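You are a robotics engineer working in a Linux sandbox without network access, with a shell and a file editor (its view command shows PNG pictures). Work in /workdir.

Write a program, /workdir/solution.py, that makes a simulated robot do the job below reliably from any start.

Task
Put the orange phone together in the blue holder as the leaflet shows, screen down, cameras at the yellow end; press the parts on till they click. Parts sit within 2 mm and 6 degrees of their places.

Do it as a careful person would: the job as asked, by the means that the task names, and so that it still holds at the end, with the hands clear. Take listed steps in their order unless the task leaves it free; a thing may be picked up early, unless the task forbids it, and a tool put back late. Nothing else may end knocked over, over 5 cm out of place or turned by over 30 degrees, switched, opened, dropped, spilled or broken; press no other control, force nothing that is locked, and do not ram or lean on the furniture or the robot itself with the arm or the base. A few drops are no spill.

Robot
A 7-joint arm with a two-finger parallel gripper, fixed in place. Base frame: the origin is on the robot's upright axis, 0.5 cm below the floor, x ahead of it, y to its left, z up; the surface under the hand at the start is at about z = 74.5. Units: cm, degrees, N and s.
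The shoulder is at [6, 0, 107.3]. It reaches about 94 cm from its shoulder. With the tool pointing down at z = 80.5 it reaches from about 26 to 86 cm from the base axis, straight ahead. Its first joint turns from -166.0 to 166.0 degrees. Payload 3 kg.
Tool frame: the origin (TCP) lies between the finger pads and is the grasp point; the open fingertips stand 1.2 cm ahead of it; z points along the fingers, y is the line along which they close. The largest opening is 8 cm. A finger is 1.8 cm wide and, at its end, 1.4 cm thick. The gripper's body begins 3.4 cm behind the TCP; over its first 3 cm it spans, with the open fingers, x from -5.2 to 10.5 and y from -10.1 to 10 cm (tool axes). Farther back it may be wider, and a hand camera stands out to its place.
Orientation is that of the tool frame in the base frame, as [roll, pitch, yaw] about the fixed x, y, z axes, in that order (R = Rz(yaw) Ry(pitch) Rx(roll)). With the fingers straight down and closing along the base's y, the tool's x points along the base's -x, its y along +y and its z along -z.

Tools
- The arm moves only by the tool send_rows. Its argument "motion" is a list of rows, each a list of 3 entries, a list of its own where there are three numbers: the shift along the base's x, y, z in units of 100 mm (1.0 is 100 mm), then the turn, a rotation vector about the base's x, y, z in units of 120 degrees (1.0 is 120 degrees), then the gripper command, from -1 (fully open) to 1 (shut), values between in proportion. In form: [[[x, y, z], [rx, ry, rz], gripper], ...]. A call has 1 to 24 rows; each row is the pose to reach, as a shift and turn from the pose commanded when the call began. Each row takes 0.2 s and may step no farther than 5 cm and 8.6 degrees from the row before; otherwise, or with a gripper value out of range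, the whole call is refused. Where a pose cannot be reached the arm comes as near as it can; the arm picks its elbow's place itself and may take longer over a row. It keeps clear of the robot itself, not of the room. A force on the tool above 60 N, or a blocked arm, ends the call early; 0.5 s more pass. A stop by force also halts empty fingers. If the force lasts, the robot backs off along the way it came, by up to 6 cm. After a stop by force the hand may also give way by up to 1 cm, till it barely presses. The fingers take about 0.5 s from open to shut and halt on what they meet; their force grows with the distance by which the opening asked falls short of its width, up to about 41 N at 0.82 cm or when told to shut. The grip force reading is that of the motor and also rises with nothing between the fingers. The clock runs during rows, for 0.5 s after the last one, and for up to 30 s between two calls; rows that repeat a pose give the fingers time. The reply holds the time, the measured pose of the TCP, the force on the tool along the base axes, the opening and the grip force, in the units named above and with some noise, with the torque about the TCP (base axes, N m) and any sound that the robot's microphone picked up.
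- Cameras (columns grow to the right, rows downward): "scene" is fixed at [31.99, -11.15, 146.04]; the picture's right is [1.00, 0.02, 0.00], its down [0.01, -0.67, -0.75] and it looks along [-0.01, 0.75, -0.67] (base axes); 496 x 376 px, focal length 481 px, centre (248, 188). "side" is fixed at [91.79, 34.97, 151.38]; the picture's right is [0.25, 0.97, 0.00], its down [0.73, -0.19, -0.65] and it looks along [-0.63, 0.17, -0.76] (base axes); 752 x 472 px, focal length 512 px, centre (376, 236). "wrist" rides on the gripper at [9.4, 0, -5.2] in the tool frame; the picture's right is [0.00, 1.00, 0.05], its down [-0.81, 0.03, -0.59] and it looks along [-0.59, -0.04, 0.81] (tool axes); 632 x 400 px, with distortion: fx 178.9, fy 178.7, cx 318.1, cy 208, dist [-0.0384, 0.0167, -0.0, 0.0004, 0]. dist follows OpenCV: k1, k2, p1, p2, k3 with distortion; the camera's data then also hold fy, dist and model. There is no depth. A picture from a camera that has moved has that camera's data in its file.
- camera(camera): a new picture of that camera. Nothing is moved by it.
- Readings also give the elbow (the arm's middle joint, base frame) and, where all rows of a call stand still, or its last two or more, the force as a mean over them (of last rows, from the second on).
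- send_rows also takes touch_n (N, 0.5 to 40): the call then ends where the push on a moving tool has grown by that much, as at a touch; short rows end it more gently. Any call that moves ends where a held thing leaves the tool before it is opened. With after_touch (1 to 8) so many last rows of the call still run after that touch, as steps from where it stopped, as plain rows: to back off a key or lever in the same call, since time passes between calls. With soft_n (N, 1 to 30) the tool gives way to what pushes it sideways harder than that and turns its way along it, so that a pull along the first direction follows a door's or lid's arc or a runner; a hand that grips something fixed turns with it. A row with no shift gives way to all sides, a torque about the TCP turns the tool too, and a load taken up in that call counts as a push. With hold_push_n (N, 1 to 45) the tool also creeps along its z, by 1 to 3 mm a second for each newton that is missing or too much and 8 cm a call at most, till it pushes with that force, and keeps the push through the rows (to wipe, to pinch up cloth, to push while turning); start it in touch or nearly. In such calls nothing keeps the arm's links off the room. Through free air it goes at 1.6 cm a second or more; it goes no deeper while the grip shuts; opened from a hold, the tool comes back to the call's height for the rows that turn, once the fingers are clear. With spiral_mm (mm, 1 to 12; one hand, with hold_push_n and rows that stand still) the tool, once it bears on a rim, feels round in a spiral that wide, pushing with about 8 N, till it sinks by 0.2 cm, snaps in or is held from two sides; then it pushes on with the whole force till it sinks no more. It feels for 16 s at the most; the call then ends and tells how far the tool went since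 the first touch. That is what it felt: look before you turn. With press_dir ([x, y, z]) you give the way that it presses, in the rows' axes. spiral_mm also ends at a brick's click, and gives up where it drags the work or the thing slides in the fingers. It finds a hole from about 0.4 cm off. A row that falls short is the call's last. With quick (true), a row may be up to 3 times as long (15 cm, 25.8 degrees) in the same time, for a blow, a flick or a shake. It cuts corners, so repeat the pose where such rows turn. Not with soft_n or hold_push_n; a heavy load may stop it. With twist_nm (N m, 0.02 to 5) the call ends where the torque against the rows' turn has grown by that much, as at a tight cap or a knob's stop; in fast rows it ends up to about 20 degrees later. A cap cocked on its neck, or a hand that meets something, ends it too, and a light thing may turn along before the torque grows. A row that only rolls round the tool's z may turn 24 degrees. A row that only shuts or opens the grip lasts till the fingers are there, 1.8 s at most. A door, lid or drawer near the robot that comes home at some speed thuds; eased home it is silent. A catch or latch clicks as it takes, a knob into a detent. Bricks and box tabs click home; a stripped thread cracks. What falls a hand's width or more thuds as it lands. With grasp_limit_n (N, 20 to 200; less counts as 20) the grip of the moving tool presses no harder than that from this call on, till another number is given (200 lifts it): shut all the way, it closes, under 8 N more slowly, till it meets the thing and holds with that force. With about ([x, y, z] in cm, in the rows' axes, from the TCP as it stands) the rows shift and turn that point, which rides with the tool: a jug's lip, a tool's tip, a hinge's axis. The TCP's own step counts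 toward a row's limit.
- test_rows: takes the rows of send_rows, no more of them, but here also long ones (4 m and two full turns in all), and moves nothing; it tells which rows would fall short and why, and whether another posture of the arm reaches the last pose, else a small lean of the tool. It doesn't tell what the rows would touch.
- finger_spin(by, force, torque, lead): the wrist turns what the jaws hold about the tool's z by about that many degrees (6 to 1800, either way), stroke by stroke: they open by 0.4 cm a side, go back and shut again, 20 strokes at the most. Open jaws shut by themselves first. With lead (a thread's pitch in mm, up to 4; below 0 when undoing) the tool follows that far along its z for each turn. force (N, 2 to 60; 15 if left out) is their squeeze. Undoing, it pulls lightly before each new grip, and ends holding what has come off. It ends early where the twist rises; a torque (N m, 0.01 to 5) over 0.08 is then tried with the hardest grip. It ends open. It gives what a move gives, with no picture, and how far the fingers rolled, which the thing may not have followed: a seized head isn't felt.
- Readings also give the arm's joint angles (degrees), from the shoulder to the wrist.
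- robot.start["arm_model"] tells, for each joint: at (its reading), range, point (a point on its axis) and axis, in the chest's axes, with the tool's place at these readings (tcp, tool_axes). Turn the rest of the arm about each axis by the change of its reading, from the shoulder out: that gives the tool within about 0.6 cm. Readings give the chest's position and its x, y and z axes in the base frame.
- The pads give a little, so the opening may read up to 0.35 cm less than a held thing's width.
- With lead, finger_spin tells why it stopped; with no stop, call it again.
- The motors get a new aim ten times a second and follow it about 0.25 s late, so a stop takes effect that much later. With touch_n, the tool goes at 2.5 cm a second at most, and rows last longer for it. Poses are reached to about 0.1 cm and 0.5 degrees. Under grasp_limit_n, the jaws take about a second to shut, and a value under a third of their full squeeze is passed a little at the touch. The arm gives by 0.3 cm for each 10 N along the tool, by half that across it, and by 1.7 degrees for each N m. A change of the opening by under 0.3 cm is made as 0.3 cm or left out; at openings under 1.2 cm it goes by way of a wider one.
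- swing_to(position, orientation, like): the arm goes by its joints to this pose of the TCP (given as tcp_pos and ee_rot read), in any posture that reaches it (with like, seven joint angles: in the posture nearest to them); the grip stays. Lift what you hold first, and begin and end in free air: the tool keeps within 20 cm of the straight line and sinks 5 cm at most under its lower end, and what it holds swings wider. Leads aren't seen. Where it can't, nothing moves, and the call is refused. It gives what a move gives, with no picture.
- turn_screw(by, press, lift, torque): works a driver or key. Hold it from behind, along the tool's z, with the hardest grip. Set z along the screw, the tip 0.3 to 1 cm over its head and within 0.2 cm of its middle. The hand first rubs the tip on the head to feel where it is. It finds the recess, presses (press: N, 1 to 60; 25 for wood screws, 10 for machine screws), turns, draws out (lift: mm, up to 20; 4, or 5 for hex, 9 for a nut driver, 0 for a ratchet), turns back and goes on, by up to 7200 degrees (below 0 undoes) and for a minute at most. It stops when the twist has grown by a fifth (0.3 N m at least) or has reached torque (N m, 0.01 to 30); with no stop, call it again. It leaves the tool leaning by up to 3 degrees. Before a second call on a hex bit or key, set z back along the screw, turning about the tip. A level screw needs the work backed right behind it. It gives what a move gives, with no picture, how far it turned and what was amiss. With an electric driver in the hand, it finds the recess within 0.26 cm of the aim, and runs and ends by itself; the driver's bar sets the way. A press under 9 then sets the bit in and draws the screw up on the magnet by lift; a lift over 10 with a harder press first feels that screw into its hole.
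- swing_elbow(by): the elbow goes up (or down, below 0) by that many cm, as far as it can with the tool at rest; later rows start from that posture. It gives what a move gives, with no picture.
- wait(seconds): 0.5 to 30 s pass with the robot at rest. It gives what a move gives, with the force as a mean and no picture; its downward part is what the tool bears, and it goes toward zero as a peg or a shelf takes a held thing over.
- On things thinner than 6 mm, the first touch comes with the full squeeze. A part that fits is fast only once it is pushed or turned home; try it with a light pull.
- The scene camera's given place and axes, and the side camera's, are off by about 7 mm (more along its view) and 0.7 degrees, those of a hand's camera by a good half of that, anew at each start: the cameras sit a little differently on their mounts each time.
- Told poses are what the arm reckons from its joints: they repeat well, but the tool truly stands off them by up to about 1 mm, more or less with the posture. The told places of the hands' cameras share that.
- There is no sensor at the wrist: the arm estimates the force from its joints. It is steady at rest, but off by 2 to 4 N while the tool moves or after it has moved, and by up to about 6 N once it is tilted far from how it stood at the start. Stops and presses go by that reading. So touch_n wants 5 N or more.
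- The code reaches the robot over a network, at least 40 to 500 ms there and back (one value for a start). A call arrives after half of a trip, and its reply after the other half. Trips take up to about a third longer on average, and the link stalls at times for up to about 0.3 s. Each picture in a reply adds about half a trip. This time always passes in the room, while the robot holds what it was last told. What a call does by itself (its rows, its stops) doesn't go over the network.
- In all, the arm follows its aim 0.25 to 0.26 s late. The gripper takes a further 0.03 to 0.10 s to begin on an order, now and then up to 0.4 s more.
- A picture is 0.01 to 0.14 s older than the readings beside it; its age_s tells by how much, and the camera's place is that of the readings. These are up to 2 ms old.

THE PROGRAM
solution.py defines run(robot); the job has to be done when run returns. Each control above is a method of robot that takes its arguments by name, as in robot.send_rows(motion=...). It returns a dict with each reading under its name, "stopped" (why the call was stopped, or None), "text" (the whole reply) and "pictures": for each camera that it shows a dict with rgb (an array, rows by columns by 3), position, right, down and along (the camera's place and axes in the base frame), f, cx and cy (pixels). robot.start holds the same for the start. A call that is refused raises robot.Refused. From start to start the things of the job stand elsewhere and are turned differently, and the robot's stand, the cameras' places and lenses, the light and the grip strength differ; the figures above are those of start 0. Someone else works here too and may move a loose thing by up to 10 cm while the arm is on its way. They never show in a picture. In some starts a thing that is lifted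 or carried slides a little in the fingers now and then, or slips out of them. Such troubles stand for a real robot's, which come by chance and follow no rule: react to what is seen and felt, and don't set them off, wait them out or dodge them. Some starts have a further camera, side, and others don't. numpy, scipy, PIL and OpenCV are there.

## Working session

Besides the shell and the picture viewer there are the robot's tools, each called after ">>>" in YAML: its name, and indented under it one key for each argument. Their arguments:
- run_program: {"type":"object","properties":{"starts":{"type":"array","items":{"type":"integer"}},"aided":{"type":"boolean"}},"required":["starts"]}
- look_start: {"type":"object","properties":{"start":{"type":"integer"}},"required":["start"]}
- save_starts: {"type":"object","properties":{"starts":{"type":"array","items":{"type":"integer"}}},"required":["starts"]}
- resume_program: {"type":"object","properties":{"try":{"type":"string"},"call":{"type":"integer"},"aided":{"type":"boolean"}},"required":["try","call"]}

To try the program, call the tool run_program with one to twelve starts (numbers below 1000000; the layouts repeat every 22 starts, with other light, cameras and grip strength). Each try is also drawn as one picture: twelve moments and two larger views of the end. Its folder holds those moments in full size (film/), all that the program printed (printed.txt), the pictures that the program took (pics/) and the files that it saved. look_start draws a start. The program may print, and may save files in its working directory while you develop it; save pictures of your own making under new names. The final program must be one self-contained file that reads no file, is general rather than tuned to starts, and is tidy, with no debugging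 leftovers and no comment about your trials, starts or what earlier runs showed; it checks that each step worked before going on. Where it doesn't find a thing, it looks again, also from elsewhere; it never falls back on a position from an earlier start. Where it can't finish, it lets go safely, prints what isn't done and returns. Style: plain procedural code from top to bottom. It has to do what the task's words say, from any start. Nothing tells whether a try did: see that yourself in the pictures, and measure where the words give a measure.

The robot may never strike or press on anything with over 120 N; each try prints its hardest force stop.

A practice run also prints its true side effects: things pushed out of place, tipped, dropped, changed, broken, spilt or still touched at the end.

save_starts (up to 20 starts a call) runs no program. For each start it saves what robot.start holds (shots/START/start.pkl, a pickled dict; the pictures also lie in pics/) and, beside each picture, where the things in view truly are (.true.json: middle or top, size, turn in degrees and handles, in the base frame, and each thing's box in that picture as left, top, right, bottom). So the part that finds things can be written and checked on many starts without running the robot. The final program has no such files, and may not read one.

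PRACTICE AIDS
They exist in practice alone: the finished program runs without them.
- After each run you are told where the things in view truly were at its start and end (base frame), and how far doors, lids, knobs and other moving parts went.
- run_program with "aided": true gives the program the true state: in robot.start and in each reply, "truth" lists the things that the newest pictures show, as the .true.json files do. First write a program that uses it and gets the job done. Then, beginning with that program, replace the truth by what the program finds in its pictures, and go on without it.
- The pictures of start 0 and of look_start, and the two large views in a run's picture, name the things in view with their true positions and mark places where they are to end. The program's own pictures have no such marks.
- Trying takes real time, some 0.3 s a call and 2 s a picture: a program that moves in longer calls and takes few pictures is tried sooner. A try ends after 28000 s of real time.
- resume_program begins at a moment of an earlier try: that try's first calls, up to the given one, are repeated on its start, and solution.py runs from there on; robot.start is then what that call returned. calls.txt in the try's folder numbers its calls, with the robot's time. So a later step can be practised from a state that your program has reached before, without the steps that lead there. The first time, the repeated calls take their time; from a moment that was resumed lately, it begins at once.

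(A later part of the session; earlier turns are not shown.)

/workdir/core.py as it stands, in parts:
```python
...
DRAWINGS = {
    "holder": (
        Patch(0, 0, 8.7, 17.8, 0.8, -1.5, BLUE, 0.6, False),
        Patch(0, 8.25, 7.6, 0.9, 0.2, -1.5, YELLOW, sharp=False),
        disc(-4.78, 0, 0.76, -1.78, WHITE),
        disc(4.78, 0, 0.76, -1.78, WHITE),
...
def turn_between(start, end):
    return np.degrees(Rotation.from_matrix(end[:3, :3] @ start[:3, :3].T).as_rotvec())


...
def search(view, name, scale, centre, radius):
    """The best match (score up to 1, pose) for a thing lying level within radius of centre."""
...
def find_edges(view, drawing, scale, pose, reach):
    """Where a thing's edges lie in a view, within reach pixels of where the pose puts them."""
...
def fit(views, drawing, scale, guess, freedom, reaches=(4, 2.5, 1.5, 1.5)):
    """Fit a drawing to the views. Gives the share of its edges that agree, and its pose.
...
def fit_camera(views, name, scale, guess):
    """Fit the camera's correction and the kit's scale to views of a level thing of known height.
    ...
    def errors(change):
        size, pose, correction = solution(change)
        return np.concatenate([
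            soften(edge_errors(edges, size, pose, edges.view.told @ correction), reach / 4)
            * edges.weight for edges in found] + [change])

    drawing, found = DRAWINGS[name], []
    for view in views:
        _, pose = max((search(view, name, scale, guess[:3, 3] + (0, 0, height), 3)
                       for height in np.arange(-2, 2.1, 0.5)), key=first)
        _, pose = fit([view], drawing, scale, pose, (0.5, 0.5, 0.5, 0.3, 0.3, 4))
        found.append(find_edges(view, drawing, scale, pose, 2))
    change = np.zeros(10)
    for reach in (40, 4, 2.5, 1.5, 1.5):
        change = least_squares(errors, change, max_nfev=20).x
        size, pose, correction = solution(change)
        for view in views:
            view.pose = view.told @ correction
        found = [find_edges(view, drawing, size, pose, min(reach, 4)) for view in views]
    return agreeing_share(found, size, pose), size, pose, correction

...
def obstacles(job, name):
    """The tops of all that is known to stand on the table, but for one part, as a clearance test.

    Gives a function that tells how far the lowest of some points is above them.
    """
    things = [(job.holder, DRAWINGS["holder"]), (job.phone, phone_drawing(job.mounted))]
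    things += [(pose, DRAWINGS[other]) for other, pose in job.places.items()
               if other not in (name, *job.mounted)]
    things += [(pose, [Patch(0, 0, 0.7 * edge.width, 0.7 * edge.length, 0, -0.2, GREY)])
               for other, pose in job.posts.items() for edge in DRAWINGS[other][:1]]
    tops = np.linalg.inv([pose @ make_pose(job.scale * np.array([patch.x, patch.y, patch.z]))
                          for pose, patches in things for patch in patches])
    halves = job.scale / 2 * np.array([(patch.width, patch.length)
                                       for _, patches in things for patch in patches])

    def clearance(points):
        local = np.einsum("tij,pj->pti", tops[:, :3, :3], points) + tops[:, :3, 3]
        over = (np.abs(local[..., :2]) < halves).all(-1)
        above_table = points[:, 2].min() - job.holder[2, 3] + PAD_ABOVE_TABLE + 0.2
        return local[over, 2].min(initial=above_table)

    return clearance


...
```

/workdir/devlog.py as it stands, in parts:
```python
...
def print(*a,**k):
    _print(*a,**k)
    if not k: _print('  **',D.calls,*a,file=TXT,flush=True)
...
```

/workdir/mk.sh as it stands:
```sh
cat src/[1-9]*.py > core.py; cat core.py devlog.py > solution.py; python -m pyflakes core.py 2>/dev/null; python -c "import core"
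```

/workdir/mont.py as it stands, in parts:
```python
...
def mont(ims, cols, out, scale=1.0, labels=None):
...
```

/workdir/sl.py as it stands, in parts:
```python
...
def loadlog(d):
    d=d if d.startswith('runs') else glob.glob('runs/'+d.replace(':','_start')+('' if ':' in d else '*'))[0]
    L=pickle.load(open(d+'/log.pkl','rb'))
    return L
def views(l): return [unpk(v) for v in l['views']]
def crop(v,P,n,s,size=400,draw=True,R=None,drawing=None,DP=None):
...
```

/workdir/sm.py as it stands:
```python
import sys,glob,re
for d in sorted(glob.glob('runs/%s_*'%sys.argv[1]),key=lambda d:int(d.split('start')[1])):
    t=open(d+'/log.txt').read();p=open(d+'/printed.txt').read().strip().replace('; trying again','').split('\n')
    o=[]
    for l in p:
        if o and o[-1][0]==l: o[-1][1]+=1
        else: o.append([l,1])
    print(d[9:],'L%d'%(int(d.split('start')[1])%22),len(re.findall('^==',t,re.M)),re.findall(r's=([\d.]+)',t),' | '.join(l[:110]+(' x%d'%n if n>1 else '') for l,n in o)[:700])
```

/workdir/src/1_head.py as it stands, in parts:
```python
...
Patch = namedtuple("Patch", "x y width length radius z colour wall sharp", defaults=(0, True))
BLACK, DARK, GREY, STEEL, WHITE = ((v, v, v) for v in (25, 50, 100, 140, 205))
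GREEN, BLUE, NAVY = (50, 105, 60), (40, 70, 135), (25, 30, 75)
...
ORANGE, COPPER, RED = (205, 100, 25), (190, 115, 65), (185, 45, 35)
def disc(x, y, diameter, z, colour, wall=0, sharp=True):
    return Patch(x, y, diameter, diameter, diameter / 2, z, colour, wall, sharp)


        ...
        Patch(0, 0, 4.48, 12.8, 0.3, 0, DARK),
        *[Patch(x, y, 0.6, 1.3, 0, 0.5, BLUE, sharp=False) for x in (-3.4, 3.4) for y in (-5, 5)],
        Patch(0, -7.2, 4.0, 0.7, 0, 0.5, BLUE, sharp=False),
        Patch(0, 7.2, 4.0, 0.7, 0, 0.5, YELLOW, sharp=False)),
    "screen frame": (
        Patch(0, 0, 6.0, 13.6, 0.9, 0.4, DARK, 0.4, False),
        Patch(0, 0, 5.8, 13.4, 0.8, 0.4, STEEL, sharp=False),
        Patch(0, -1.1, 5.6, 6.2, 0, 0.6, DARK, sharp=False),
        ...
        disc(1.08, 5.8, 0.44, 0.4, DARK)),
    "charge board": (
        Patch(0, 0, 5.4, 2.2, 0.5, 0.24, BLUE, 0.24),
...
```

>>> run_program:
  starts: [2,3,4,6,9,10,15,19]
  aided: true

```text
start 2: the program ran to its end; ended at 973 s after 718 calls; force stops 0; side effects: none; picture: runs/021_start2/film.png
truly, at the start (base frame, cm): screen frame middle [67.1, 11.6, 76.4], turned -86.0 degrees; orange flex strip middle [56.3, 44.4, 76.4], turned 80.0 degrees; green main board middle [50.0, 38.5, 76.2], turned 74.0 degrees; blue charge board middle [59.3, 37.5, 76.3], turned -74.0 degrees; black earpiece middle [51.7, 51.1, 76.2], turned 80.0 degrees; silver memory module middle [52.7, 56.9, 76.2], turned 80.0 degrees; copper heat spreader middle [54.3, 62.9, 76.1], turned -104.0 degrees; large black camera middle [57.3, 50.1, 76.3], turned 80.0 degrees; small gold camera middle [58.4, 55.9, 76.3], turned 80.0 degrees; round vibration motor middle [59.5, 61.7, 76.2], turned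 80.0 degrees; white loudspeaker middle [63.0, 49.0, 76.3], turned 80.0 degrees; yellow-edged battery middle [67.3, -1.3, 76.3], turned -101.0 degrees; charging coil middle [77.2, 2.1, 76.2], turned 141.0 degrees; orange back shell middle [73.9, -11.1, 76.4], turned -57.0 degrees; lens cover middle [63.6, 54.9, 76.2], turned 69.0 degrees; round fingerprint reader middle [65.0, 60.9, 76.2], turned 64.0 degrees
truly, at the end (base frame, cm): screen frame middle [70.0, 28.6, 77.1], turned -76.0 degrees; orange flex strip middle [68.9, 28.4, 77.4], turned 104.0 degrees; green main board middle [74.4, 29.7, 77.2], turned -76.0 degrees; blue charge board middle [64.5, 27.3, 77.3], turned -76.0 degrees; black earpiece middle [76.0, 28.3, 77.5], turned 104.0 degrees; silver memory module middle [74.2, 28.1, 77.5], turned 105.0 degrees; copper heat spreader middle [73.6, 30.7, 77.5], turned -77.0 degrees; large black camera middle [75.2, 31.8, 77.6], turned 13.0 degrees; small gold camera middle [75.6, 30.2, 77.6], turned 13.0 degrees; round vibration motor middle [63.9, 28.8, 77.5], turned -8.0 degrees; white loudspeaker middle [64.6, 25.6, 77.6], turned 104.0 degrees; yellow-edged battery middle [68.9, 28.3, 77.4], turned -76.0 degrees; charging coil middle [68.9, 28.3, 77.6], turned 104.0 degrees; orange back shell middle [70.0, 28.6, 77.5], turned -76.0 degrees; lens cover middle [75.4, 31.0, 78.2], turned 104.0 degrees; round fingerprint reader middle [72.6, 29.3, 78.2], turned -15.0 degrees

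start 3: the program ran to its end; ended at 1679 s after 1282 calls; force stops 1, the hardest at 60 N; side effects: none; picture: runs/021_start3/film.png
truly, at the start (base frame, cm): screen frame middle [30.6, 70.3, 75.3], turned -66.0 degrees; orange flex strip middle [62.1, 44.2, 75.5], turned 150.0 degrees; green main board middle [60.7, 52.3, 75.3], turned 120.0 degrees; blue charge board middle [54.6, 46.1, 75.4], turned -37.0 degrees; black earpiece middle [70.4, 44.2, 75.4], turned 138.0 degrees; silver memory module middle [74.5, 40.0, 75.3], turned -44.0 degrees; copper heat spreader middle [78.9, 35.8, 75.3], turned 118.0 degrees; large black camera middle [66.3, 40.1, 75.4], turned -46.0 degrees; small gold camera middle [70.2, 27.4, 75.4], turned -68.0 degrees; round vibration motor middle [74.5, 31.6, 75.4], turned -46.0 degrees; white loudspeaker middle [62.3, 36.5, 75.4], turned 135.0 degrees; yellow-edged battery middle [29.5, 79.3, 75.2], turned -59.0 degrees; charging coil middle [21.8, 74.7, 75.1], turned 118.0 degrees; orange back shell middle [20.1, 84.2, 75.3], turned 136.0 degrees; lens cover middle [66.0, 31.5, 75.4], turned -50.0 degrees; round fingerprint reader middle [70.4, 35.8, 75.3], turned -59.0 degrees
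truly, at the end (base frame, cm): screen frame middle [47.4, 60.7, 75.9], turned -51.0 degrees; orange flex strip middle [46.6, 60.0, 76.2], turned 128.0 degrees; green main board middle [50.5, 63.1, 76.0], turned -51.0 degrees; blue charge board middle [43.5, 57.6, 76.1], turned -52.0 degrees; black earpiece middle [52.3, 62.6, 76.3], turned 129.0 degrees; silver memory module middle [50.9, 61.8, 76.3], turned -51.0 degrees; copper heat spreader middle [49.5, 63.6, 76.2], turned -51.0 degrees; large black camera middle [50.4, 65.1, 76.4], turned -51.0 degrees; small gold camera middle [51.3, 64.0, 76.4], turned -51.0 degrees; round vibration motor middle [74.5, 31.6, 75.4], turned -46.0 degrees; white loudspeaker middle [50.9, 47.1, 74.3], turned 131.0 degrees; yellow-edged battery middle [29.4, 79.4, 75.2], turned -60.0 degrees; charging coil middle [21.8, 74.8, 75.1], turned 118.0 degrees; orange back shell middle [20.1, 84.4, 75.3], turned 136.0 degrees; lens cover middle [66.0, 31.5, 75.4], turned -50.0 degrees; round fingerprint reader middle [70.4, 35.8, 75.3], turned -59.0 degrees
loudspeaker: it is not in the fingers; trying again
loudspeaker: it was not found; trying again
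loudspeaker: it was not found; trying again
loudspeaker: it was not found; trying again
loudspeaker: it was not found; trying again
loudspeaker: it was not found; trying again
loudspeaker: it was not found; trying again
loudspeaker: it was not found; trying again
loudspeaker: it was not found; trying again
loudspeaker: it was not found; trying again
loudspeaker: it was not found; trying again
loudspeaker: it was not found; trying again
Not done: the loudspeaker could not be put in. Missing: loudspeaker, vibration motor, battery, charging coil, back shell, fingerprint reader, lens cover

start 4: the program ran to its end; ended at 823 s after 641 calls; force stops 0; side effects: none; picture: runs/021_start4/film.png
truly, at the start (base frame, cm): screen frame middle [58.6, -2.4, 75.9], turned 82.0 degrees; orange flex strip middle [59.4, 31.1, 75.9], turned -105.0 degrees; green main board middle [53.7, 26.1, 75.7], turned 91.0 degrees; blue charge board middle [63.2, 24.5, 75.8], turned 82.0 degrees; black earpiece middle [54.8, 37.9, 75.8], turned 80.0 degrees; silver memory module middle [68.7, 47.2, 75.7], turned -97.0 degrees; copper heat spreader middle [57.0, 49.4, 75.7], turned 66.0 degrees; large black camera middle [60.4, 37.1, 75.8], turned 65.0 degrees; small gold camera middle [61.7, 42.4, 75.8], turned 80.0 degrees; round vibration motor middle [62.9, 48.3, 75.8], turned 91.0 degrees; white loudspeaker middle [66.7, 36.0, 75.8], turned 99.0 degrees; yellow-edged battery middle [53.5, -11.4, 75.8], turned 60.0 degrees; charging coil middle [61.9, -12.1, 75.8], turned 87.0 degrees; orange back shell middle [54.5, -20.6, 75.9], turned 81.0 degrees; lens cover middle [67.4, 41.2, 75.8], turned 98.0 degrees; round fingerprint reader middle [55.8, 43.5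, 75.7], turned -100.0 degrees
truly, at the end (base frame, cm): screen frame middle [67.0, 11.7, 76.5], turned -91.0 degrees; orange flex strip middle [66.0, 11.7, 76.8], turned -91.0 degrees; green main board middle [71.0, 11.6, 76.7], turned -91.0 degrees; blue charge board middle [62.0, 11.8, 76.8], turned -91.0 degrees; copper heat spreader middle [70.6, 12.7, 76.9], turned 89.0 degrees; yellow-edged battery middle [66.0, 11.7, 76.8], turned -91.0 degrees; charging coil middle [66.0, 11.7, 77.0], turned 89.0 degrees; orange back shell middle [67.0, 11.7, 76.9], turned -91.0 degrees; lens cover middle [72.2, 12.6, 77.6], turned 89.0 degrees; round fingerprint reader middle [69.4, 11.7, 77.6], turned -145.0 degrees; leaflet middle [94.1, 20.1, 87.0], turned -88.0 degrees; module rest middle [60.6, 36.3, 74.8], turned 80.0 degrees; housing parts rest middle [57.2, -11.7, 75.2], turned 82.0 degrees

start 6: the program ran to its end; ended at 89 s after 44 calls; force stops 0; side effects: none; picture: runs/021_start6/film.png
truly, at the start (base frame, cm): screen frame middle [30.4, 73.6, 76.5], turned -31.0 degrees; orange flex strip middle [51.1, 50.1, 76.5], turned -33.0 degrees; green main board middle [47.7, 57.6, 76.3], turned -51.0 degrees; blue charge board middle [43.0, 49.6, 76.4], turned -65.0 degrees; black earpiece middle [59.1, 51.5, 76.4], turned -22.0 degrees; silver memory module middle [63.7, 48.5, 76.3], turned -33.0 degrees; copper heat spreader middle [69.1, 45.4, 76.3], turned -41.0 degrees; large black camera middle [62.5, 36.4, 76.4], turned 157.0 degrees; small gold camera middle [60.8, 43.9, 76.4], turned -33.0 degrees; round vibration motor middle [65.4, 40.6, 76.3], turned -52.0 degrees; white loudspeaker middle [52.9, 42.5, 76.4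], turned -33.0 degrees; yellow-edged battery middle [21.2, 81.8, 76.4], turned 138.0 degrees; charging coil middle [16.6, 73.3, 76.3], turned -6.0 degrees; orange back shell middle [9.5, 81.5, 76.4], turned -44.0 degrees; lens cover middle [57.4, 39.4, 76.3], turned 145.0 degrees; round fingerprint reader middle [55.8, 47.0, 76.3], turned -51.0 degrees
truly, at the end (base frame, cm): screen frame middle [30.4, 73.6, 76.5], turned -31.0 degrees; orange flex strip middle [51.1, 50.1, 76.5], turned -33.0 degrees; green main board middle [47.7, 57.6, 76.3], turned -51.0 degrees; blue charge board middle [43.0, 49.6, 76.4], turned -65.0 degrees; black earpiece middle [59.1, 51.5, 76.4], turned -22.0 degrees; silver memory module middle [63.7, 48.5, 76.3], turned -33.0 degrees; copper heat spreader middle [69.1, 45.4, 76.3], turned -41.0 degrees; large black camera middle [62.5, 36.4, 76.4], turned 157.0 degrees; small gold camera middle [60.8, 43.9, 76.4], turned -33.0 degrees; round vibration motor middle [65.4, 40.6, 76.3], turned -52.0 degrees; white loudspeaker middle [52.9, 42.5, 76.4], turned -33.0 degrees; yellow-edged battery middle [21.2, 81.8, 76.4], turned 138.0 degrees; charging coil middle [16.6, 73.3, 76.3], turned -6.0 degrees; orange back shell middle [9.5, 81.5, 76.4], turned -44.0 degrees; lens cover middle [57.4, 39.4, 76.3], turned 145.0 degrees; round fingerprint reader middle [55.8, 47.0, 76.3], turned -51.0 degrees
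Not done: the camera could not be checked on the holder. Missing: screen frame, charge board, main board, flex strip, earpiece, memory module, heat spreader, large camera, small camera, loudspeaker, vibration motor, battery, charging coil, back shell, fingerprint reader, lens cover

start 9: the program ran to its end; ended at 82 s after 43 calls; force stops 0; side effects: none; picture: runs/021_start9/film.png
truly, at the start (base frame, cm): screen frame middle [15.0, 69.7, 75.6], turned 138.0 degrees; orange flex strip middle [43.8, 57.9, 75.4], turned -40.0 degrees; green main board middle [42.1, 65.3, 75.2], turned 144.0 degrees; blue charge board middle [36.6, 59.1, 75.3], turned 144.0 degrees; black earpiece middle [51.3, 58.7, 75.3], turned -40.0 degrees; silver memory module middle [44.5, 50.6, 75.2], turned 131.0 degrees; copper heat spreader middle [59.6, 51.8, 75.2], turned -40.0 degrees; large black camera middle [47.8, 54.6, 75.4], turned -40.0 degrees; small gold camera middle [52.0, 51.1, 75.4], turned -40.0 degrees; round vibration motor middle [56.1, 47.4, 75.3], turned -11.0 degrees; white loudspeaker middle [55.4, 54.8, 75.3], turned 145.0 degrees; yellow-edged battery middle [9.7, 78.3, 75.5], turned -33.0 degrees; charging coil middle [3.7, 70.7, 75.4], turned 146.0 degrees; orange back shell middle [-1.8, 82.1, 75.5], turned -24.0 degrees; lens cover middle [48.7, 46.7, 75.3], turned 122.0 degrees; round fingerprint reader middle [52.6, 43.2, 75.2], turned 146.0 degrees
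truly, at the end (base frame, cm): screen frame middle [15.0, 69.7, 75.6], turned 138.0 degrees; orange flex strip middle [43.8, 57.9, 75.4], turned -40.0 degrees; green main board middle [42.1, 65.3, 75.2], turned 144.0 degrees; blue charge board middle [36.6, 59.1, 75.3], turned 144.0 degrees; black earpiece middle [51.3, 58.7, 75.3], turned -40.0 degrees; silver memory module middle [44.5, 50.6, 75.2], turned 131.0 degrees; copper heat spreader middle [59.6, 51.8, 75.2], turned -40.0 degrees; large black camera middle [47.8, 54.6, 75.4], turned -40.0 degrees; small gold camera middle [52.0, 51.1, 75.4], turned -40.0 degrees; round vibration motor middle [56.1, 47.4, 75.3], turned -11.0 degrees; white loudspeaker middle [55.4, 54.8, 75.3], turned 145.0 degrees; yellow-edged battery middle [9.7, 78.3, 75.5], turned -33.0 degrees; charging coil middle [3.7, 70.7, 75.4], turned 146.0 degrees; orange back shell middle [-1.8, 82.1, 75.5], turned -24.0 degrees; lens cover middle [48.7, 46.7, 75.3], turned 122.0 degrees; round fingerprint reader middle [52.6, 43.2, 75.2], turned 146.0 degrees
Not done: the camera could not be checked on the holder. Missing: screen frame, charge board, main board, flex strip, earpiece, memory module, heat spreader, large camera, small camera, loudspeaker, vibration motor, battery, charging coil, back shell, fingerprint reader, lens cover

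start 10: the program ran to its end; ended at 85 s after 44 calls; force stops 0; side effects: none; picture: runs/021_start10/film.png
truly, at the start (base frame, cm): screen frame middle [41.6, 62.6, 75.5], turned -89.0 degrees; orange flex strip middle [66.4, 33.6, 75.4], turned -29.0 degrees; green main board middle [63.2, 40.7, 75.2], turned -54.0 degrees; blue charge board middle [58.3, 33.1, 75.3], turned 178.0 degrees; black earpiece middle [73.9, 36.3, 75.3], turned -3.0 degrees; silver memory module middle [78.8, 33.4, 75.2], turned -29.0 degrees; copper heat spreader middle [83.8, 31.1, 75.2], turned 140.0 degrees; large black camera middle [71.1, 31.0, 75.3], turned -29.0 degrees; small gold camera middle [76.0, 28.3, 75.3], turned -29.0 degrees; round vibration motor middle [80.6, 25.9, 75.3], turned -31.0 degrees; white loudspeaker middle [68.3, 25.3, 75.3], turned -16.0 degrees; yellow-edged battery middle [42.0, 73.3, 75.4], turned -101.0 degrees; charging coil middle [33.4, 70.2, 75.3], turned -45.0 degrees; orange back shell middle [34.9, 80.6, 75.5], turned -75.0 degrees; lens cover middle [72.8, 23.3, 75.2], turned 147.0 degrees; round fingerprint reader middle [77.9, 20.4, 75.2], turned 136.0 degrees
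truly, at the end (base frame, cm): screen frame middle [41.6, 62.6, 75.5], turned -89.0 degrees; orange flex strip middle [66.4, 33.6, 75.4], turned -29.0 degrees; green main board middle [63.2, 40.7, 75.2], turned -54.0 degrees; blue charge board middle [58.3, 33.1, 75.3], turned 178.0 degrees; black earpiece middle [73.9, 36.3, 75.3], turned -3.0 degrees; silver memory module middle [78.8, 33.4, 75.2], turned -29.0 degrees; copper heat spreader middle [83.8, 31.1, 75.2], turned 140.0 degrees; large black camera middle [71.1, 31.0, 75.3], turned -29.0 degrees; small gold camera middle [76.0, 28.3, 75.3], turned -29.0 degrees; round vibration motor middle [80.6, 25.9, 75.3], turned -31.0 degrees; white loudspeaker middle [68.3, 25.3, 75.3], turned -16.0 degrees; yellow-edged battery middle [42.0, 73.3, 75.4], turned -101.0 degrees; charging coil middle [33.4, 70.2, 75.3], turned -45.0 degrees; orange back shell middle [34.9, 80.6, 75.5], turned -75.0 degrees; lens cover middle [72.8, 23.3, 75.2], turned 147.0 degrees; round fingerprint reader middle [77.9, 20.4, 75.2], turned 136.0 degrees
Not done: the camera could not be checked on the holder. Missing: screen frame, charge board, main board, flex strip, earpiece, memory module, heat spreader, large camera, small camera, loudspeaker, vibration motor, battery, charging coil, back shell, fingerprint reader, lens cover

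start 15: the program ran to its end; ended at 91 s after 43 calls; force stops 0; side effects: none; picture: runs/021_start15/film.png
truly, at the start (base frame, cm): screen frame middle [25.8, 69.5, 75.2], turned -29.0 degrees; orange flex strip middle [48.9, 47.9, 75.1], turned -33.0 degrees; green main board middle [46.8, 55.0, 74.9], turned 120.0 degrees; blue charge board middle [41.0, 46.9, 75.0], turned -23.0 degrees; black earpiece middle [56.3, 50.1, 75.0], turned -6.0 degrees; silver memory module middle [61.5, 47.1, 74.9], turned 171.0 degrees; copper heat spreader middle [65.9, 44.0, 74.9], turned 120.0 degrees; large black camera middle [53.3, 45.1, 75.0], turned -33.0 degrees; small gold camera middle [57.8, 42.1, 75.0], turned -33.0 degrees; round vibration motor middle [62.3, 39.2, 74.9], turned -33.0 degrees; white loudspeaker middle [50.1, 40.1, 75.0], turned -33.0 degrees; yellow-edged battery middle [22.2, 80.0, 75.1], turned -44.0 degrees; charging coil middle [17.1, 71.6, 75.0], turned -9.0 degrees; orange back shell middle [11.9, 81.8, 75.2], turned 148.0 degrees; lens cover middle [54.6, 37.5, 74.9], turned 136.0 degrees; round fingerprint reader middle [59.1, 34.3, 74.9], turned -33.0 degrees
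truly, at the end (base frame, cm): screen frame middle [25.8, 69.5, 75.2], turned -29.0 degrees; orange flex strip middle [48.9, 47.9, 75.1], turned -33.0 degrees; green main board middle [46.8, 55.0, 74.9], turned 120.0 degrees; blue charge board middle [41.0, 46.9, 75.0], turned -23.0 degrees; black earpiece middle [56.3, 50.1, 75.0], turned -6.0 degrees; silver memory module middle [61.5, 47.1, 74.9], turned 171.0 degrees; copper heat spreader middle [65.9, 44.0, 74.9], turned 120.0 degrees; large black camera middle [53.3, 45.1, 75.0], turned -33.0 degrees; small gold camera middle [57.8, 42.1, 75.0], turned -33.0 degrees; round vibration motor middle [62.3, 39.2, 74.9], turned -33.0 degrees; white loudspeaker middle [50.1, 40.1, 75.0], turned -33.0 degrees; yellow-edged battery middle [22.2, 80.0, 75.1], turned -44.0 degrees; charging coil middle [17.1, 71.6, 75.0], turned -9.0 degrees; orange back shell middle [11.9, 81.8, 75.2], turned 148.0 degrees; lens cover middle [54.6, 37.5, 74.9], turned 136.0 degrees; round fingerprint reader middle [59.1, 34.3, 74.9], turned -33.0 degrees
Not done: the camera could not be checked on the holder. Missing: screen frame, charge board, main board, flex strip, earpiece, memory module, heat spreader, large camera, small camera, loudspeaker, vibration motor, battery, charging coil, back shell, fingerprint reader, lens cover

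start 19: the program ran to its end; ended at 986 s after 776 calls; force stops 2, the hardest at 60 N; side effects: none; picture: runs/021_start19/film.png
truly, at the start (base frame, cm): screen frame middle [55.0, 52.0, 76.0], turned -18.0 degrees; orange flex strip middle [54.8, 12.2, 76.0], turned -83.0 degrees; green main board middle [57.6, 20.0, 75.8], turned -44.0 degrees; blue charge board middle [49.6, 17.2, 75.9], turned 98.0 degrees; black earpiece middle [62.3, 8.8, 75.9], turned -85.0 degrees; silver memory module middle [64.0, 3.4, 75.8], turned 130.0 degrees; copper heat spreader middle [65.5, -1.1, 75.8], turned 90.0 degrees; large black camera middle [60.4, -3.3, 75.9], turned -49.0 degrees; small gold camera middle [58.5, 1.9, 75.9], turned -73.0 degrees; round vibration motor middle [57.0, 6.9, 75.9], turned -96.0 degrees; white loudspeaker middle [51.5, 5.5, 75.9], turned -73.0 degrees; yellow-edged battery middle [51.1, 60.4, 75.9], turned -39.0 degrees; charging coil middle [44.7, 54.0, 75.8], turned -37.0 degrees; orange back shell middle [41.1, 64.0, 75.9], turned 158.0 degrees; lens cover middle [53.0, 0.1, 75.8], turned 115.0 degrees; round fingerprint reader middle [54.8, -5.0, 75.8], turned -72.0 degrees
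truly, at the end (base frame, cm): screen frame middle [61.8, 35.4, 76.5], turned -75.0 degrees; orange flex strip middle [60.8, 35.1, 76.8], turned -75.0 degrees; green main board middle [65.6, 36.4, 76.7], turned -75.0 degrees; blue charge board middle [57.0, 34.1, 76.8], turned -75.0 degrees; silver memory module middle [65.5, 35.0, 76.9], turned 104.0 degrees; copper heat spreader middle [64.9, 37.3, 76.9], turned 105.0 degrees; white loudspeaker middle [57.2, 32.7, 77.0], turned -75.0 degrees; yellow-edged battery middle [60.8, 35.1, 76.8], turned -75.0 degrees; charging coil middle [60.8, 35.1, 77.0], turned -76.0 degrees; orange back shell middle [61.8, 35.4, 76.9], turned -75.0 degrees; lens cover middle [66.5, 37.5, 77.6], turned 104.0 degrees; round fingerprint reader middle [64.0, 36.0, 77.7], turned -49.0 degrees; leaflet middle [82.7, 46.3, 88.2], turned -73.0 degrees; housing parts rest middle [47.9, 57.7, 75.2], turned -43.0 degrees; module rest middle [56.7, 7.7, 74.9], turned -73.0 degrees
charge board: it is not in the fingers; trying again
charge board: it did not click; trying again
charge board: it did not click; trying again
charge board: it does not lie in its seat; trying again
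heat spreader: it is not in the fingers; trying again
```

```bash
cd /workdir; python sm.py 021
```

```text
start2 L2 16 ['1.0742', '1.0347'] 
start3 L3 10 ['0.9244', '0.9110'] loudspeaker: it is not in the fingers | loudspeaker: it was not found x11 | Not done: the loudspeaker could not be put in. Missing: loudspeaker, vibration motor, battery, charging coil, 
start4 L4 16 ['0.9402', '0.9171'] 
start6 L6 0 ['1.0622', '1.0663'] Not done: the camera could not be checked on the holder. Missing: screen frame, charge board, main board, flex
start9 L9 0 ['1.0598', '1.0561'] Not done: the camera could not be checked on the holder. Missing: screen frame, charge board, main board, flex
start10 L10 0 ['1.0349', '1.0502'] Not done: the camera could not be checked on the holder. Missing: screen frame, charge board, main board, flex
start15 L15 0 ['1.0389', '1.0583'] Not done: the camera could not be checked on the holder. Missing: screen frame, charge board, main board, flex
start19 L19 16 ['0.9320', '0.9065'] charge board: it is not in the fingers | charge board: it did not click x2 | charge board: it does not lie in its seat | heat spreader: it is not in the fingers
```

```bash
cd /workdir && for s in 6 9 10 15 2 3 4 19; do grep -E '^cal' -B1 runs/021_start$s/log.txt | head -3 | cut -c1-150; done; python - <<'E'
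from sl import *
ims=[];lab=[]
for s in (6,9,10,15):
    l=loadlog('021:%d'%s)[0]
    for v in views(l)[:6]: ims.append(crop(v,l['pose'],'holder',{6:1.0622,9:1.0598,10:1.0349,15:1.0389}[s],250,R=7));lab.append(str(s))
mont(ims,6,'v/a.png',1,lab)
E
```

```text
  push 16  5/1:3.7 7/2:3.7 10/2:3.8 1/1:3.7 | xy -0.4 0.3
cal 0 holder 0.17 s=1.0622 (43.12 70.92 76.68) -39.0 [ 0.32 -0.55  1.22] [-0.22 -0.51 -0.84] f 216.9
cal 1 holder 0.22 s=1.0663 (43.06 70.93 76.68) -39.0 [ 0.38 -0.85  1.15] [-1.61 -0.68 -0.9 ] f 216.9
  push 15  5/-0:-4.6 8/1:-4.6 2/-1:-4.6 | xy 0.1 0.1
cal 0 holder 0.27 s=1.0598 (30.54 70.57 75.84) -38.2 [-0.07  0.03  1.16] [ 0.77 -0.59 -0.26] f 182.4
cal 1 holder 0.29 s=1.0561 (30.40 70.42 75.84) -37.1 [0.01 0.18 0.85] [ 0.61 -0.72 -1.43] f 182.4
  push 16  4/2:-5.6 7/1:-5.6 11/-1:-5.6 1/-0:-5.6 | xy 0.2 -0.0
cal 0 holder 0.30 s=1.0349 (53.20 51.45 75.74) -53.5 [ 0.06 -0.46  0.87] [-0.36 -1.01 -0.68] f 179.8
cal 1 holder 0.27 s=1.0502 (53.17 50.99 75.74) -53.9 [-0.39 -0.75  0.5 ] [-0.54 -0.58 -0.43] f 179.8
  push 15  5/-0:-8.4 9/-2:-8.4 2/-3:-8.4 | xy 0.2 0.3
cal 0 holder 0.25 s=1.0389 (42.40 69.21 75.46) -45.5 [ 0.23 -0.1   1.37] [ 0.03 -1.03 -0.79] f 192.7
cal 1 holder 0.20 s=1.0583 (42.34 69.14 75.46) -45.8 [ 0.29 -0.12  1.32] [ 0.06 -1.28 -0.66] f 192.7
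  push 14  4/2:4.1 8/-0:4.1 1/0:4.1 | xy 0.1 0.3
cal 0 holder 0.65 s=1.0742 (70.01 28.84 76.71) -75.9 [-0.48  0.83 -0.1 ] [0.27 0.15 0.35] f 148.7
--
  push 16  5/0:-7.8 7/-1:-7.8 10/2:-7.8 1/-0:-7.7 | xy 0.3 -0.1
cal 0 holder 0.81 s=0.9244 (47.40 60.66 75.52) -51.2 [-0.01 -0.1   0.45] [ 0.72  0.28 -0.41] f 178.5
--
  push 16  3/1:-0.8 7/1:-0.8 10/2:-0.8 0/-1:-0.7 | xy 0.3 0.3
cal 0 holder 0.74 s=0.9402 (67.12 11.73 76.22) -90.8 [0.21 0.15 0.49] [ 0.2  -0.59 -0.03] f 192.7
--
  push 15  5/-0:-1.1 9/-2:-1.1 2/-1:-1.1 | xy -0.3 0.2
cal 0 holder 0.72 s=0.9320 (61.85 35.23 76.19) -75.2 [ 0.02  0.26 -1.21] [ 0.2  -0.04 -0.26] f 150.3
--
```

View /workdir/v/a.png

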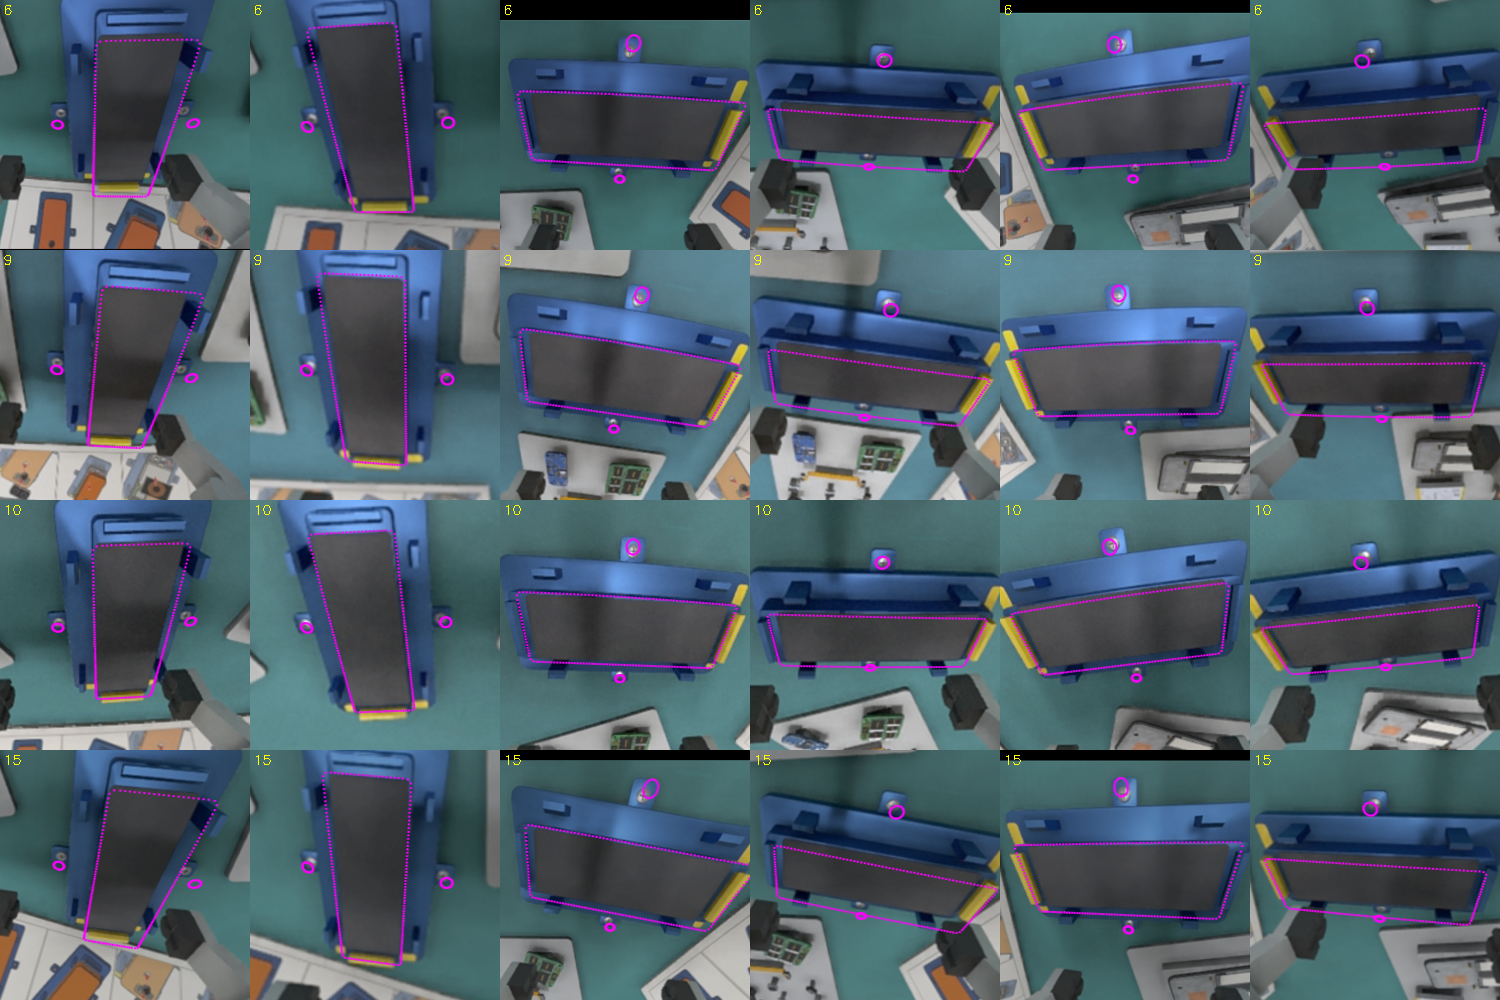

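```bash
cd /workdir && cat > t11.py <<'E'
from sl import *
for s in (6,10,15):
    l=loadlog('021:%d'%s)[0];G=l['pose']
    for v in views(l)[:6]:
        v.pose=v.told;o=''
        for h in np.arange(-2,2.1,.5):
            sc,P=search(v,'holder',1,G[:3,3]+(0,0,h),3);sh,Q=fit([v],DRAWINGS['holder'],1,P,(.5,.5,.5,.3,.3,4))
            o+=' %.2f/%.2f/%+.1f'%(sc,sh,Q[2,3]-G[2,3])
        print(s,o)
E
python t11.py
```

```text
6  0.52/0.23/-1.8 0.54/0.22/-1.7 0.53/0.32/-0.8 0.53/0.32/+0.1 0.58/0.76/+0.4 0.59/0.77/+0.4 0.58/0.29/+1.1 0.61/0.15/+0.8 0.55/0.19/+2.0
6  0.54/0.27/-1.7 0.56/0.34/-0.4 0.59/0.55/+0.0 0.64/0.78/+0.4 0.69/0.80/+0.4 0.68/0.80/+0.4 0.67/0.50/+0.8 0.69/0.22/+1.9 0.67/0.30/+2.4
6  0.56/0.34/-1.9 0.55/0.37/-1.6 0.55/0.34/-1.4 0.59/0.34/-0.1 0.63/0.86/+0.4 0.65/0.86/+0.4 0.63/0.40/+1.0 0.64/0.14/+1.7 0.65/0.22/+2.0
6  0.49/0.33/-2.0 0.47/0.33/-1.0 0.47/0.32/-1.0 0.50/0.23/-1.0 0.51/0.64/+0.3 0.53/0.11/+0.8 0.55/0.11/+1.3 0.56/0.10/+1.4 0.58/0.15/+2.1
6  0.56/0.38/-1.9 0.55/0.41/-1.6 0.55/0.41/-1.5 0.58/0.71/+0.1 0.63/0.88/+0.4 0.64/0.88/+0.4 0.63/0.38/+0.9 0.64/0.23/+1.1 0.65/0.20/+2.0
6  0.49/0.21/-1.9 0.48/0.28/-1.0 0.49/0.30/-1.0 0.51/0.07/-0.6 0.53/0.05/+0.2 0.56/0.07/+0.8 0.56/0.12/+1.1 0.58/0.12/+1.4 0.60/0.12/+1.9
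10  0.49/0.18/-2.0 0.50/0.29/-1.5 0.51/0.40/-0.7 0.50/0.29/-0.4 0.54/0.71/+0.6 0.58/0.71/+0.6 0.56/0.51/+0.6 0.59/0.31/+1.2 0.58/0.19/+1.9
10  0.53/0.28/-1.9 0.53/0.28/-1.3 0.56/0.59/+0.5 0.61/0.77/+0.6 0.65/0.77/+0.6 0.66/0.75/+0.6 0.64/0.47/+0.7 0.65/0.37/+1.5 0.64/0.46/+2.2
10  0.52/0.44/-1.9 0.52/0.40/-1.7 0.53/0.42/-1.3 0.54/0.47/+0.0 0.57/0.87/+0.6 0.61/0.87/+0.6 0.60/0.85/+0.6 0.62/0.44/+1.3 0.62/0.28/+2.0
10  0.45/0.41/-1.7 0.46/0.42/-1.7 0.45/0.38/-1.0 0.48/0.10/-0.3 0.49/0.11/+0.3 0.51/0.14/+0.7 0.53/0.16/+1.0 0.56/0.12/+1.5 0.55/0.11/+2.1
10  0.54/0.34/-1.5 0.53/0.41/-1.2 0.52/0.41/-1.2 0.54/0.65/+0.3 0.58/0.71/+0.3 0.61/0.86/+0.6 0.60/0.75/+0.6 0.62/0.17/+1.6 0.62/0.23/+2.1
10  0.47/0.39/-1.7 0.46/0.30/-1.4 0.47/0.36/-1.0 0.48/0.15/-0.3 0.50/0.16/-0.1 0.52/0.16/+0.4 0.54/0.13/+1.0 0.56/0.09/+1.5 0.58/0.13/+2.2
15  0.53/0.25/-2.0 0.54/0.29/-1.2 0.54/0.36/-0.0 0.54/0.68/+0.2 0.60/0.49/+0.3 0.59/0.44/+0.2 0.62/0.20/+0.6 0.65/0.13/+1.5 0.62/0.15/+2.0
15  0.54/0.28/-2.1 0.55/0.37/-0.4 0.59/0.52/+0.1 0.63/0.74/+0.4 0.68/0.75/+0.5 0.69/0.75/+0.5 0.67/0.75/+0.5 0.67/0.33/+1.6 0.66/0.42/+2.1
15  0.54/0.31/-1.7 0.54/0.38/-1.6 0.55/0.33/-1.0 0.58/0.45/-0.3 0.63/0.89/+0.3 0.64/0.88/+0.3 0.64/0.51/+0.8 0.64/0.21/+1.3 0.63/0.34/+2.0
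15  0.50/0.37/-2.2 0.47/0.33/-1.4 0.48/0.22/-1.1 0.50/0.14/-0.3 0.52/0.09/+0.0 0.55/0.13/+0.7 0.56/0.08/+1.1 0.57/0.09/+1.9 0.58/0.12/+1.8
15  0.54/0.38/-2.1 0.54/0.41/-1.5 0.54/0.40/-1.5 0.57/0.62/+0.1 0.62/0.87/+0.3 0.63/0.87/+0.3 0.63/0.54/+0.3 0.64/0.14/+1.6 0.63/0.33/+1.9
15  0.49/0.38/-2.1 0.49/0.37/-1.4 0.49/0.09/-0.5 0.52/0.11/-0.4 0.53/0.06/+0.1 0.55/0.12/+0.7 0.57/0.12/+1.4 0.59/0.15/+1.5 0.59/0.14/+1.9
```

```bash
cd /workdir && cat > sub.py <<'E'
def sub(f,a,b):
    import glob
    f=glob.glob('src/%s_*.py'%f)[0] if isinstance(f,int) else f
    s=open(f).read();assert s.count(a)==1,(f,a,s.count(a));open(f,'w').write(s.replace(a,b))
def fun(f,name,text):
    import glob,re
    f=glob.glob('src/%s_*.py'%f)[0];s=open(f).read()
    i=s.index('def %s('%name);m=re.search(r'\n\n\n(?=\S)',s[i:]);j=i+m.start() if m else len(s)-1
    open(f,'w').write(s[:i]+text.strip('\n')+s[j:] if text else s[:i]+s[j+3:])
E
python - <<'E'
from sub import *
sub(1,'''        *[Patch(x, y, 0.6, 1.3, 0, 0.5, BLUE, sharp=False) for x in (-3.4, 3.4) for y in (-5, 5)],
        Patch(0, -7.2, 4.0, 0.7, 0, 0.5, BLUE, sharp=False),
''','')
s=open('src/1_head.py').read()
i=s.index('        Patch(0, 0, 5.8, 13.4');j=s.index('    "charge board"')
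s=s[:i]+'''        Patch(0, 0, 5.65, 13.15, 0.8, 0.4, STEEL, sharp=False),
        Patch(0, -1.08, 5.5, 6.1, 0, 0.6, DARK, sharp=False),
        Patch(0, -1.08, 5.65, 4.2, 0, 0.4, STEEL, sharp=False),
        Patch(0, -1.08, 5.2, 5.8, 0, 0.4, GREY, sharp=False),
        Patch(-1.65, -1.08, 1.515, 5.225, 0, 0.4, WHITE),
        Patch(1.65, -1.08, 1.515, 5.225, 0, 0.4, WHITE),
        Patch(0, -1.08, 1.17, 5.86, 0, 0.4, DARK),
        Patch(-0.95, 3.94, 1.8, 1.92, 0.2, 0.4, COPPER),
        disc(1.055, 5.66, 0.43, 0.4, DARK)),
'''+s[j:]
s=s.rstrip()+'''
HOLDER_STOPS = (*[Patch(x, y, 0.6, 1.3, 0, 0.5, BLUE) for x in (-3.4, 3.4) for y in (-5, 5)],
                Patch(0, -7.2, 4.0, 0.7, 0, 0.5, BLUE))
'''
open('src/1_head.py','w').write(s)
sub(7,'(job.holder, DRAWINGS["holder"])','(job.holder, DRAWINGS["holder"] + HOLDER_STOPS)')
sub(4,'''        _, pose = max((search(view, name, scale, guess[:3, 3] + (0, 0, height), 3)
                       for height in np.arange(-2, 2.1, 0.5)), key=first)
        _, pose = fit([view], drawing, scale, pose, (0.5, 0.5, 0.5, 0.3, 0.3, 4))
        found.append(find_edges(view, drawing, scale, pose, 2))
''','''        matches = [search(view, name, scale, guess[:3, 3] + (0, 0, height), 3)
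                   for height in np.arange(-2.5, 2.6, 0.5)]
        share, pose = max((fit([view], drawing, scale, pose, (0.5, 0.5, 0.5, 0.3, 0.3, 4))
                           for _, pose in matches), key=first)
        if share > 0.55:
            found.append(find_edges(view, drawing, scale, pose, 2))
''')
E
sh mk.sh; cat > t11.py <<'E'
from sl import *
FL=[14.4,13.8,14.4,12.7,12.8,13.2,13.8,14.5,12.7,14.5,13.7,14.6,13.4,13.9,12.9,14.0,12.8,13.7,14.1,12.6,14.6,14.1]
for s in (6,9,10,15,2,3,4,19):
  for l in [l for l in loadlog('021:%d'%s) if l['tag'][0]=='c' and len(l['views'])<=6]:
    V=views(l)
    for v in V: v.pose=v.told
    r=fit_camera(V,l['name'],1,l['pose']);print(s,l['name'][:6],'%.2f %.3f/%.3f'%(*r[:2],FL[s]/13.6),r[2][:2,3].round(2),r[3][:3,3].round(2),turn_between(np.eye(4),r[3]).round(2))
E
python t11.py; sed -n '/== charge/,/== main/p;/== heat/,/== large/p' runs/021_start19/log.txt | cut -c1-170; sed -n '/== loud/,$p' runs/021_start3/log.txt | head -14| cut -c1-170
```

```text
6 holder 0.70 1.009/1.015 [43.16 70.65] [0.09 0.25 0.42] [ 0.38 -0.14 -0.35]
9 holder 0.74 1.083/1.066 [30.64 70.72] [-0.17  0.67 -0.18] [ 0.78  0.38 -0.11]
10 holder 0.75 1.001/1.007 [53.29 51.26] [-0.25 -0.01  0.62] [ 0.03 -0.06  0.02]
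15 holder 0.71 1.052/1.029 [42.41 69.21] [-0.21  0.67  0.11] [0.56 0.35 0.3 ]
2 holder 0.64 1.076/1.059 [70.02 28.84] [-0.48  0.87 -0.12] [0.37 0.17 0.26]
2 screen 0.86 1.059/1.059 [69.98 28.79] [-0.44  0.7   0.11] [ 0.08 -0.11  0.39]
3 holder 0.81 0.924/0.934 [47.4  60.66] [-0.01 -0.1   0.46] [ 0.71  0.28 -0.4 ]
3 screen 0.86 0.933/0.934 [47.38 60.64] [-0.07 -0.32  0.35] [-0.07  0.45 -0.29]
4 holder 0.74 0.941/0.941 [67.13 11.73] [0.21 0.15 0.48] [ 0.17 -0.58 -0.01]
4 screen 0.85 0.939/0.941 [67.11 11.75] [0.12 0.07 0.53] [-0.02 -0.28  0.23]
19 holder 0.72 0.936/0.926 [61.86 35.24] [ 0.    0.28 -1.26] [ 0.22  0.03 -0.18]
19 screen 0.88 0.928/0.926 [61.79 35.24] [-0.04  0.09 -1.19] [-0.17  0.23 -0.18]
== charge board call 114 t 192.8
  phone 26 -0.2 0.2 0.02
  loc 27 0.76 (49.63 17.16 75.75) 98.1 tilt 0.2   T[49.6, 17.2] 98/0 z[75.6, 76.2]
  take 128 off 0.6 0.1 0.3 open 4.90/4.90 lean 0 wrist 167
  letgo 129 144.8 -114.0 5.8 [-1.0, 1.5, 0.8]
  ** 131 charge board: it is not in the fingers; trying again
  phone 28 -0.0 -0.1 -0.03
  loc 29 0.60 (49.90 17.74 75.28) 109.8 tilt 0.7   T[50.1, 17.9] 107/44 z[74.7, 76.5]
  loc 30 0.61 (49.88 17.78 75.24) 111.4 tilt 0.5   T[50.1, 17.9] 107/44 z[74.7, 76.5]
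  take 150 off 0.7 -0.2 0.9 open 4.92/4.90 lean 0 wrist 179
  hand 31  | 0.38 y-2.9 r1.5 | 0.42 y-2.8 r1.4 (57.15 34.08 78.80) -75.4  T[56.8, 34.1] -78/43 z[78.3, 80.1]
  letgo 164 -0.3 -1.9 -0.4 [-1.0, 1.3, 7.4]
  touch 169 0.5 lean 0
  push 177  10/-1:0.3 19/-3:0.2 28/-2:0.1 36/-0:0.1 44/-2:-0.0 47/-1:-0.0 51/-3:-0.1 3/-1:0.5 | xy -0.5 -0.0
  ** 178 charge board: it did not click; trying again
  phone 32 -0.3 0.3 0.04
  loc 33 0.72 (56.61 34.14 76.55) -85.8 tilt 0.7 miss -1.9 -4.6 -0.0 -10.5  T[56.6, 34.2] -87/2 z[76.5, 77.1]
  nudge 186
  touch 189 0.5 lean 0
  wiggle (0.2,) -0.1
  touch 194 0.4 lean 0
  push 202  9/0:0.2 18/1:0.2 28/-1:0.1 36/0:0.1 43/-0:-0.0 47/1:-0.0 51/-1:-0.0 1/-0:0.6 | xy -0.5 0.3
  ** 203 charge board: it did not click; trying again
  phone 34 0.2 -0.2 0.04
  loc 35 0.72 (56.62 34.08 76.61) -84.5 tilt 0.1 miss -1.5 -4.5 0.6 -9.1  T[56.6, 34.2] -84/2 z[76.5, 77.1]
  take 216 off 0.2 0.2 0.2 open 4.90/4.90 lean 0 wrist -28
  hand 36  | 0.78 y0.8 r0.3 | 0.83 y0.5 r-0.5 (57.17 34.03 78.93) -75.4  T[57.2, 34.2] -76/2 z[78.9, 79.5]
  letgo 229 -0.3 0.4 1.1 [0.2, 3.3, 21.6]
  touch 236 3.9 lean 0
  ** 237 charge board: it does not lie in its seat; trying again
  phone 37 -0.1 1.0 0.01
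  loc 38 0.72 (57.21 34.09 76.88) -73.1 tilt 1.2 miss -0.1 0.2 3.3 2.2  T[57.1, 34.2] -75/7 z[76.7, 77.5]
  nudge 245
    ! 248 ['heard: snap', 'stopped in row 8: the force on the tool passed its limit at '] (57.29 34.22 78.36) -165.2
  touch 249 0.5 lean 0
  wiggle (0.2,) -0.2
  touch 254 0.3 lean 0
  push 262  10/-0:-0.1 20/-2:-0.2 28/-1:-0.3 38/-3:-0.3 42/-0:-0.4 47/-3:-0.4 50/-2:-0.4 3/-0:0.3 | xy -0.1 -0.1
== main board call 263 t 378.0
== heat spreader call 413 t 553.0
  phone 52 -0.2 0.6 -0.08
  loc 53 0.85 (65.48 -1.20 75.78) 89.9 tilt 0.3   T[65.5, -1.1] 90/0 z[75.6, 75.9]
  take 425 off -0.2 0.7 1.3 open 1.00/2.18 lean 0 wrist 1
  letgo 425 372.1 -91.6 -8.6 [0.3, 0.3, 5.1]
  ** 427 heat spreader: it is not in the fingers; trying again
  phone 54 0.2 -0.1 0.11
  loc 55 0.84 (65.55 -1.39 75.68) 88.7 tilt 0.3   T[65.6, -1.3] 89/0 z[75.6, 75.9]
  take 440 off -0.1 0.1 0.0 open 2.10/2.18 lean 0 wrist 0
  hand 56  | 0.72 y-0.0 r0.3 | 1.00 y0.3 r0.6 (65.01 37.18 78.79) -75.3  T[65.0, 37.3] 105/1 z[78.8, 79.1]
  letgo 450 0.2 0.1 2.8 [-0.7, -0.1, 1.3]
  touch 454 1.1 lean 0
    ! 458 ['heard: snap'] (64.99 37.13 78.21) -165.3
  push 459  9/-1:1.0 16/-2:0.7 24/-1:0.5 31/0:-0.6 2/-1:0.3 | xy 0.3 -0.6
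== large camera call 460 t 611.5
== loudspeaker call 456 t 616.2
  phone 53 0.1 -0.2 -0.21
  loc 54 0.85 (62.27 36.43 75.20) 135.2 tilt 0.0   T[62.3, 36.5] 135/0 z[75.2, 75.6]
  take 469 off 0.3 0.1 -0.3 open 1.35/1.46 lean 0 wrist 12
  letgo 471 63.1 3.4 19.4 [0.4, 1.8, 0.0]
  ** 473 loudspeaker: it is not in the fingers; trying again
  phone 55 -0.1 -0.0 -0.11
  loc 56 0.14 (46.29 53.89 73.18) 39.0 tilt 0.1   T[50.9, 47.1] 131/180 z[74.1, 74.6]
  sight 57 0.38 (49.71 56.59 74.24) 36.5
  sight 58 0.49 (59.29 52.39 74.23) 130.1
  loc 59 0.24 (59.01 51.88 74.61) 134.3 tilt 0.1   T[50.9, 47.1] 131/180 z[74.1, 74.6]
  sight 60 0.39 (53.02 47.46 74.21) 48.4
  sight 61 0.31 (59.81 54.48 74.23) 30.9
  sight 62 0.32 (49.71 46.28 74.22) 129.5
```

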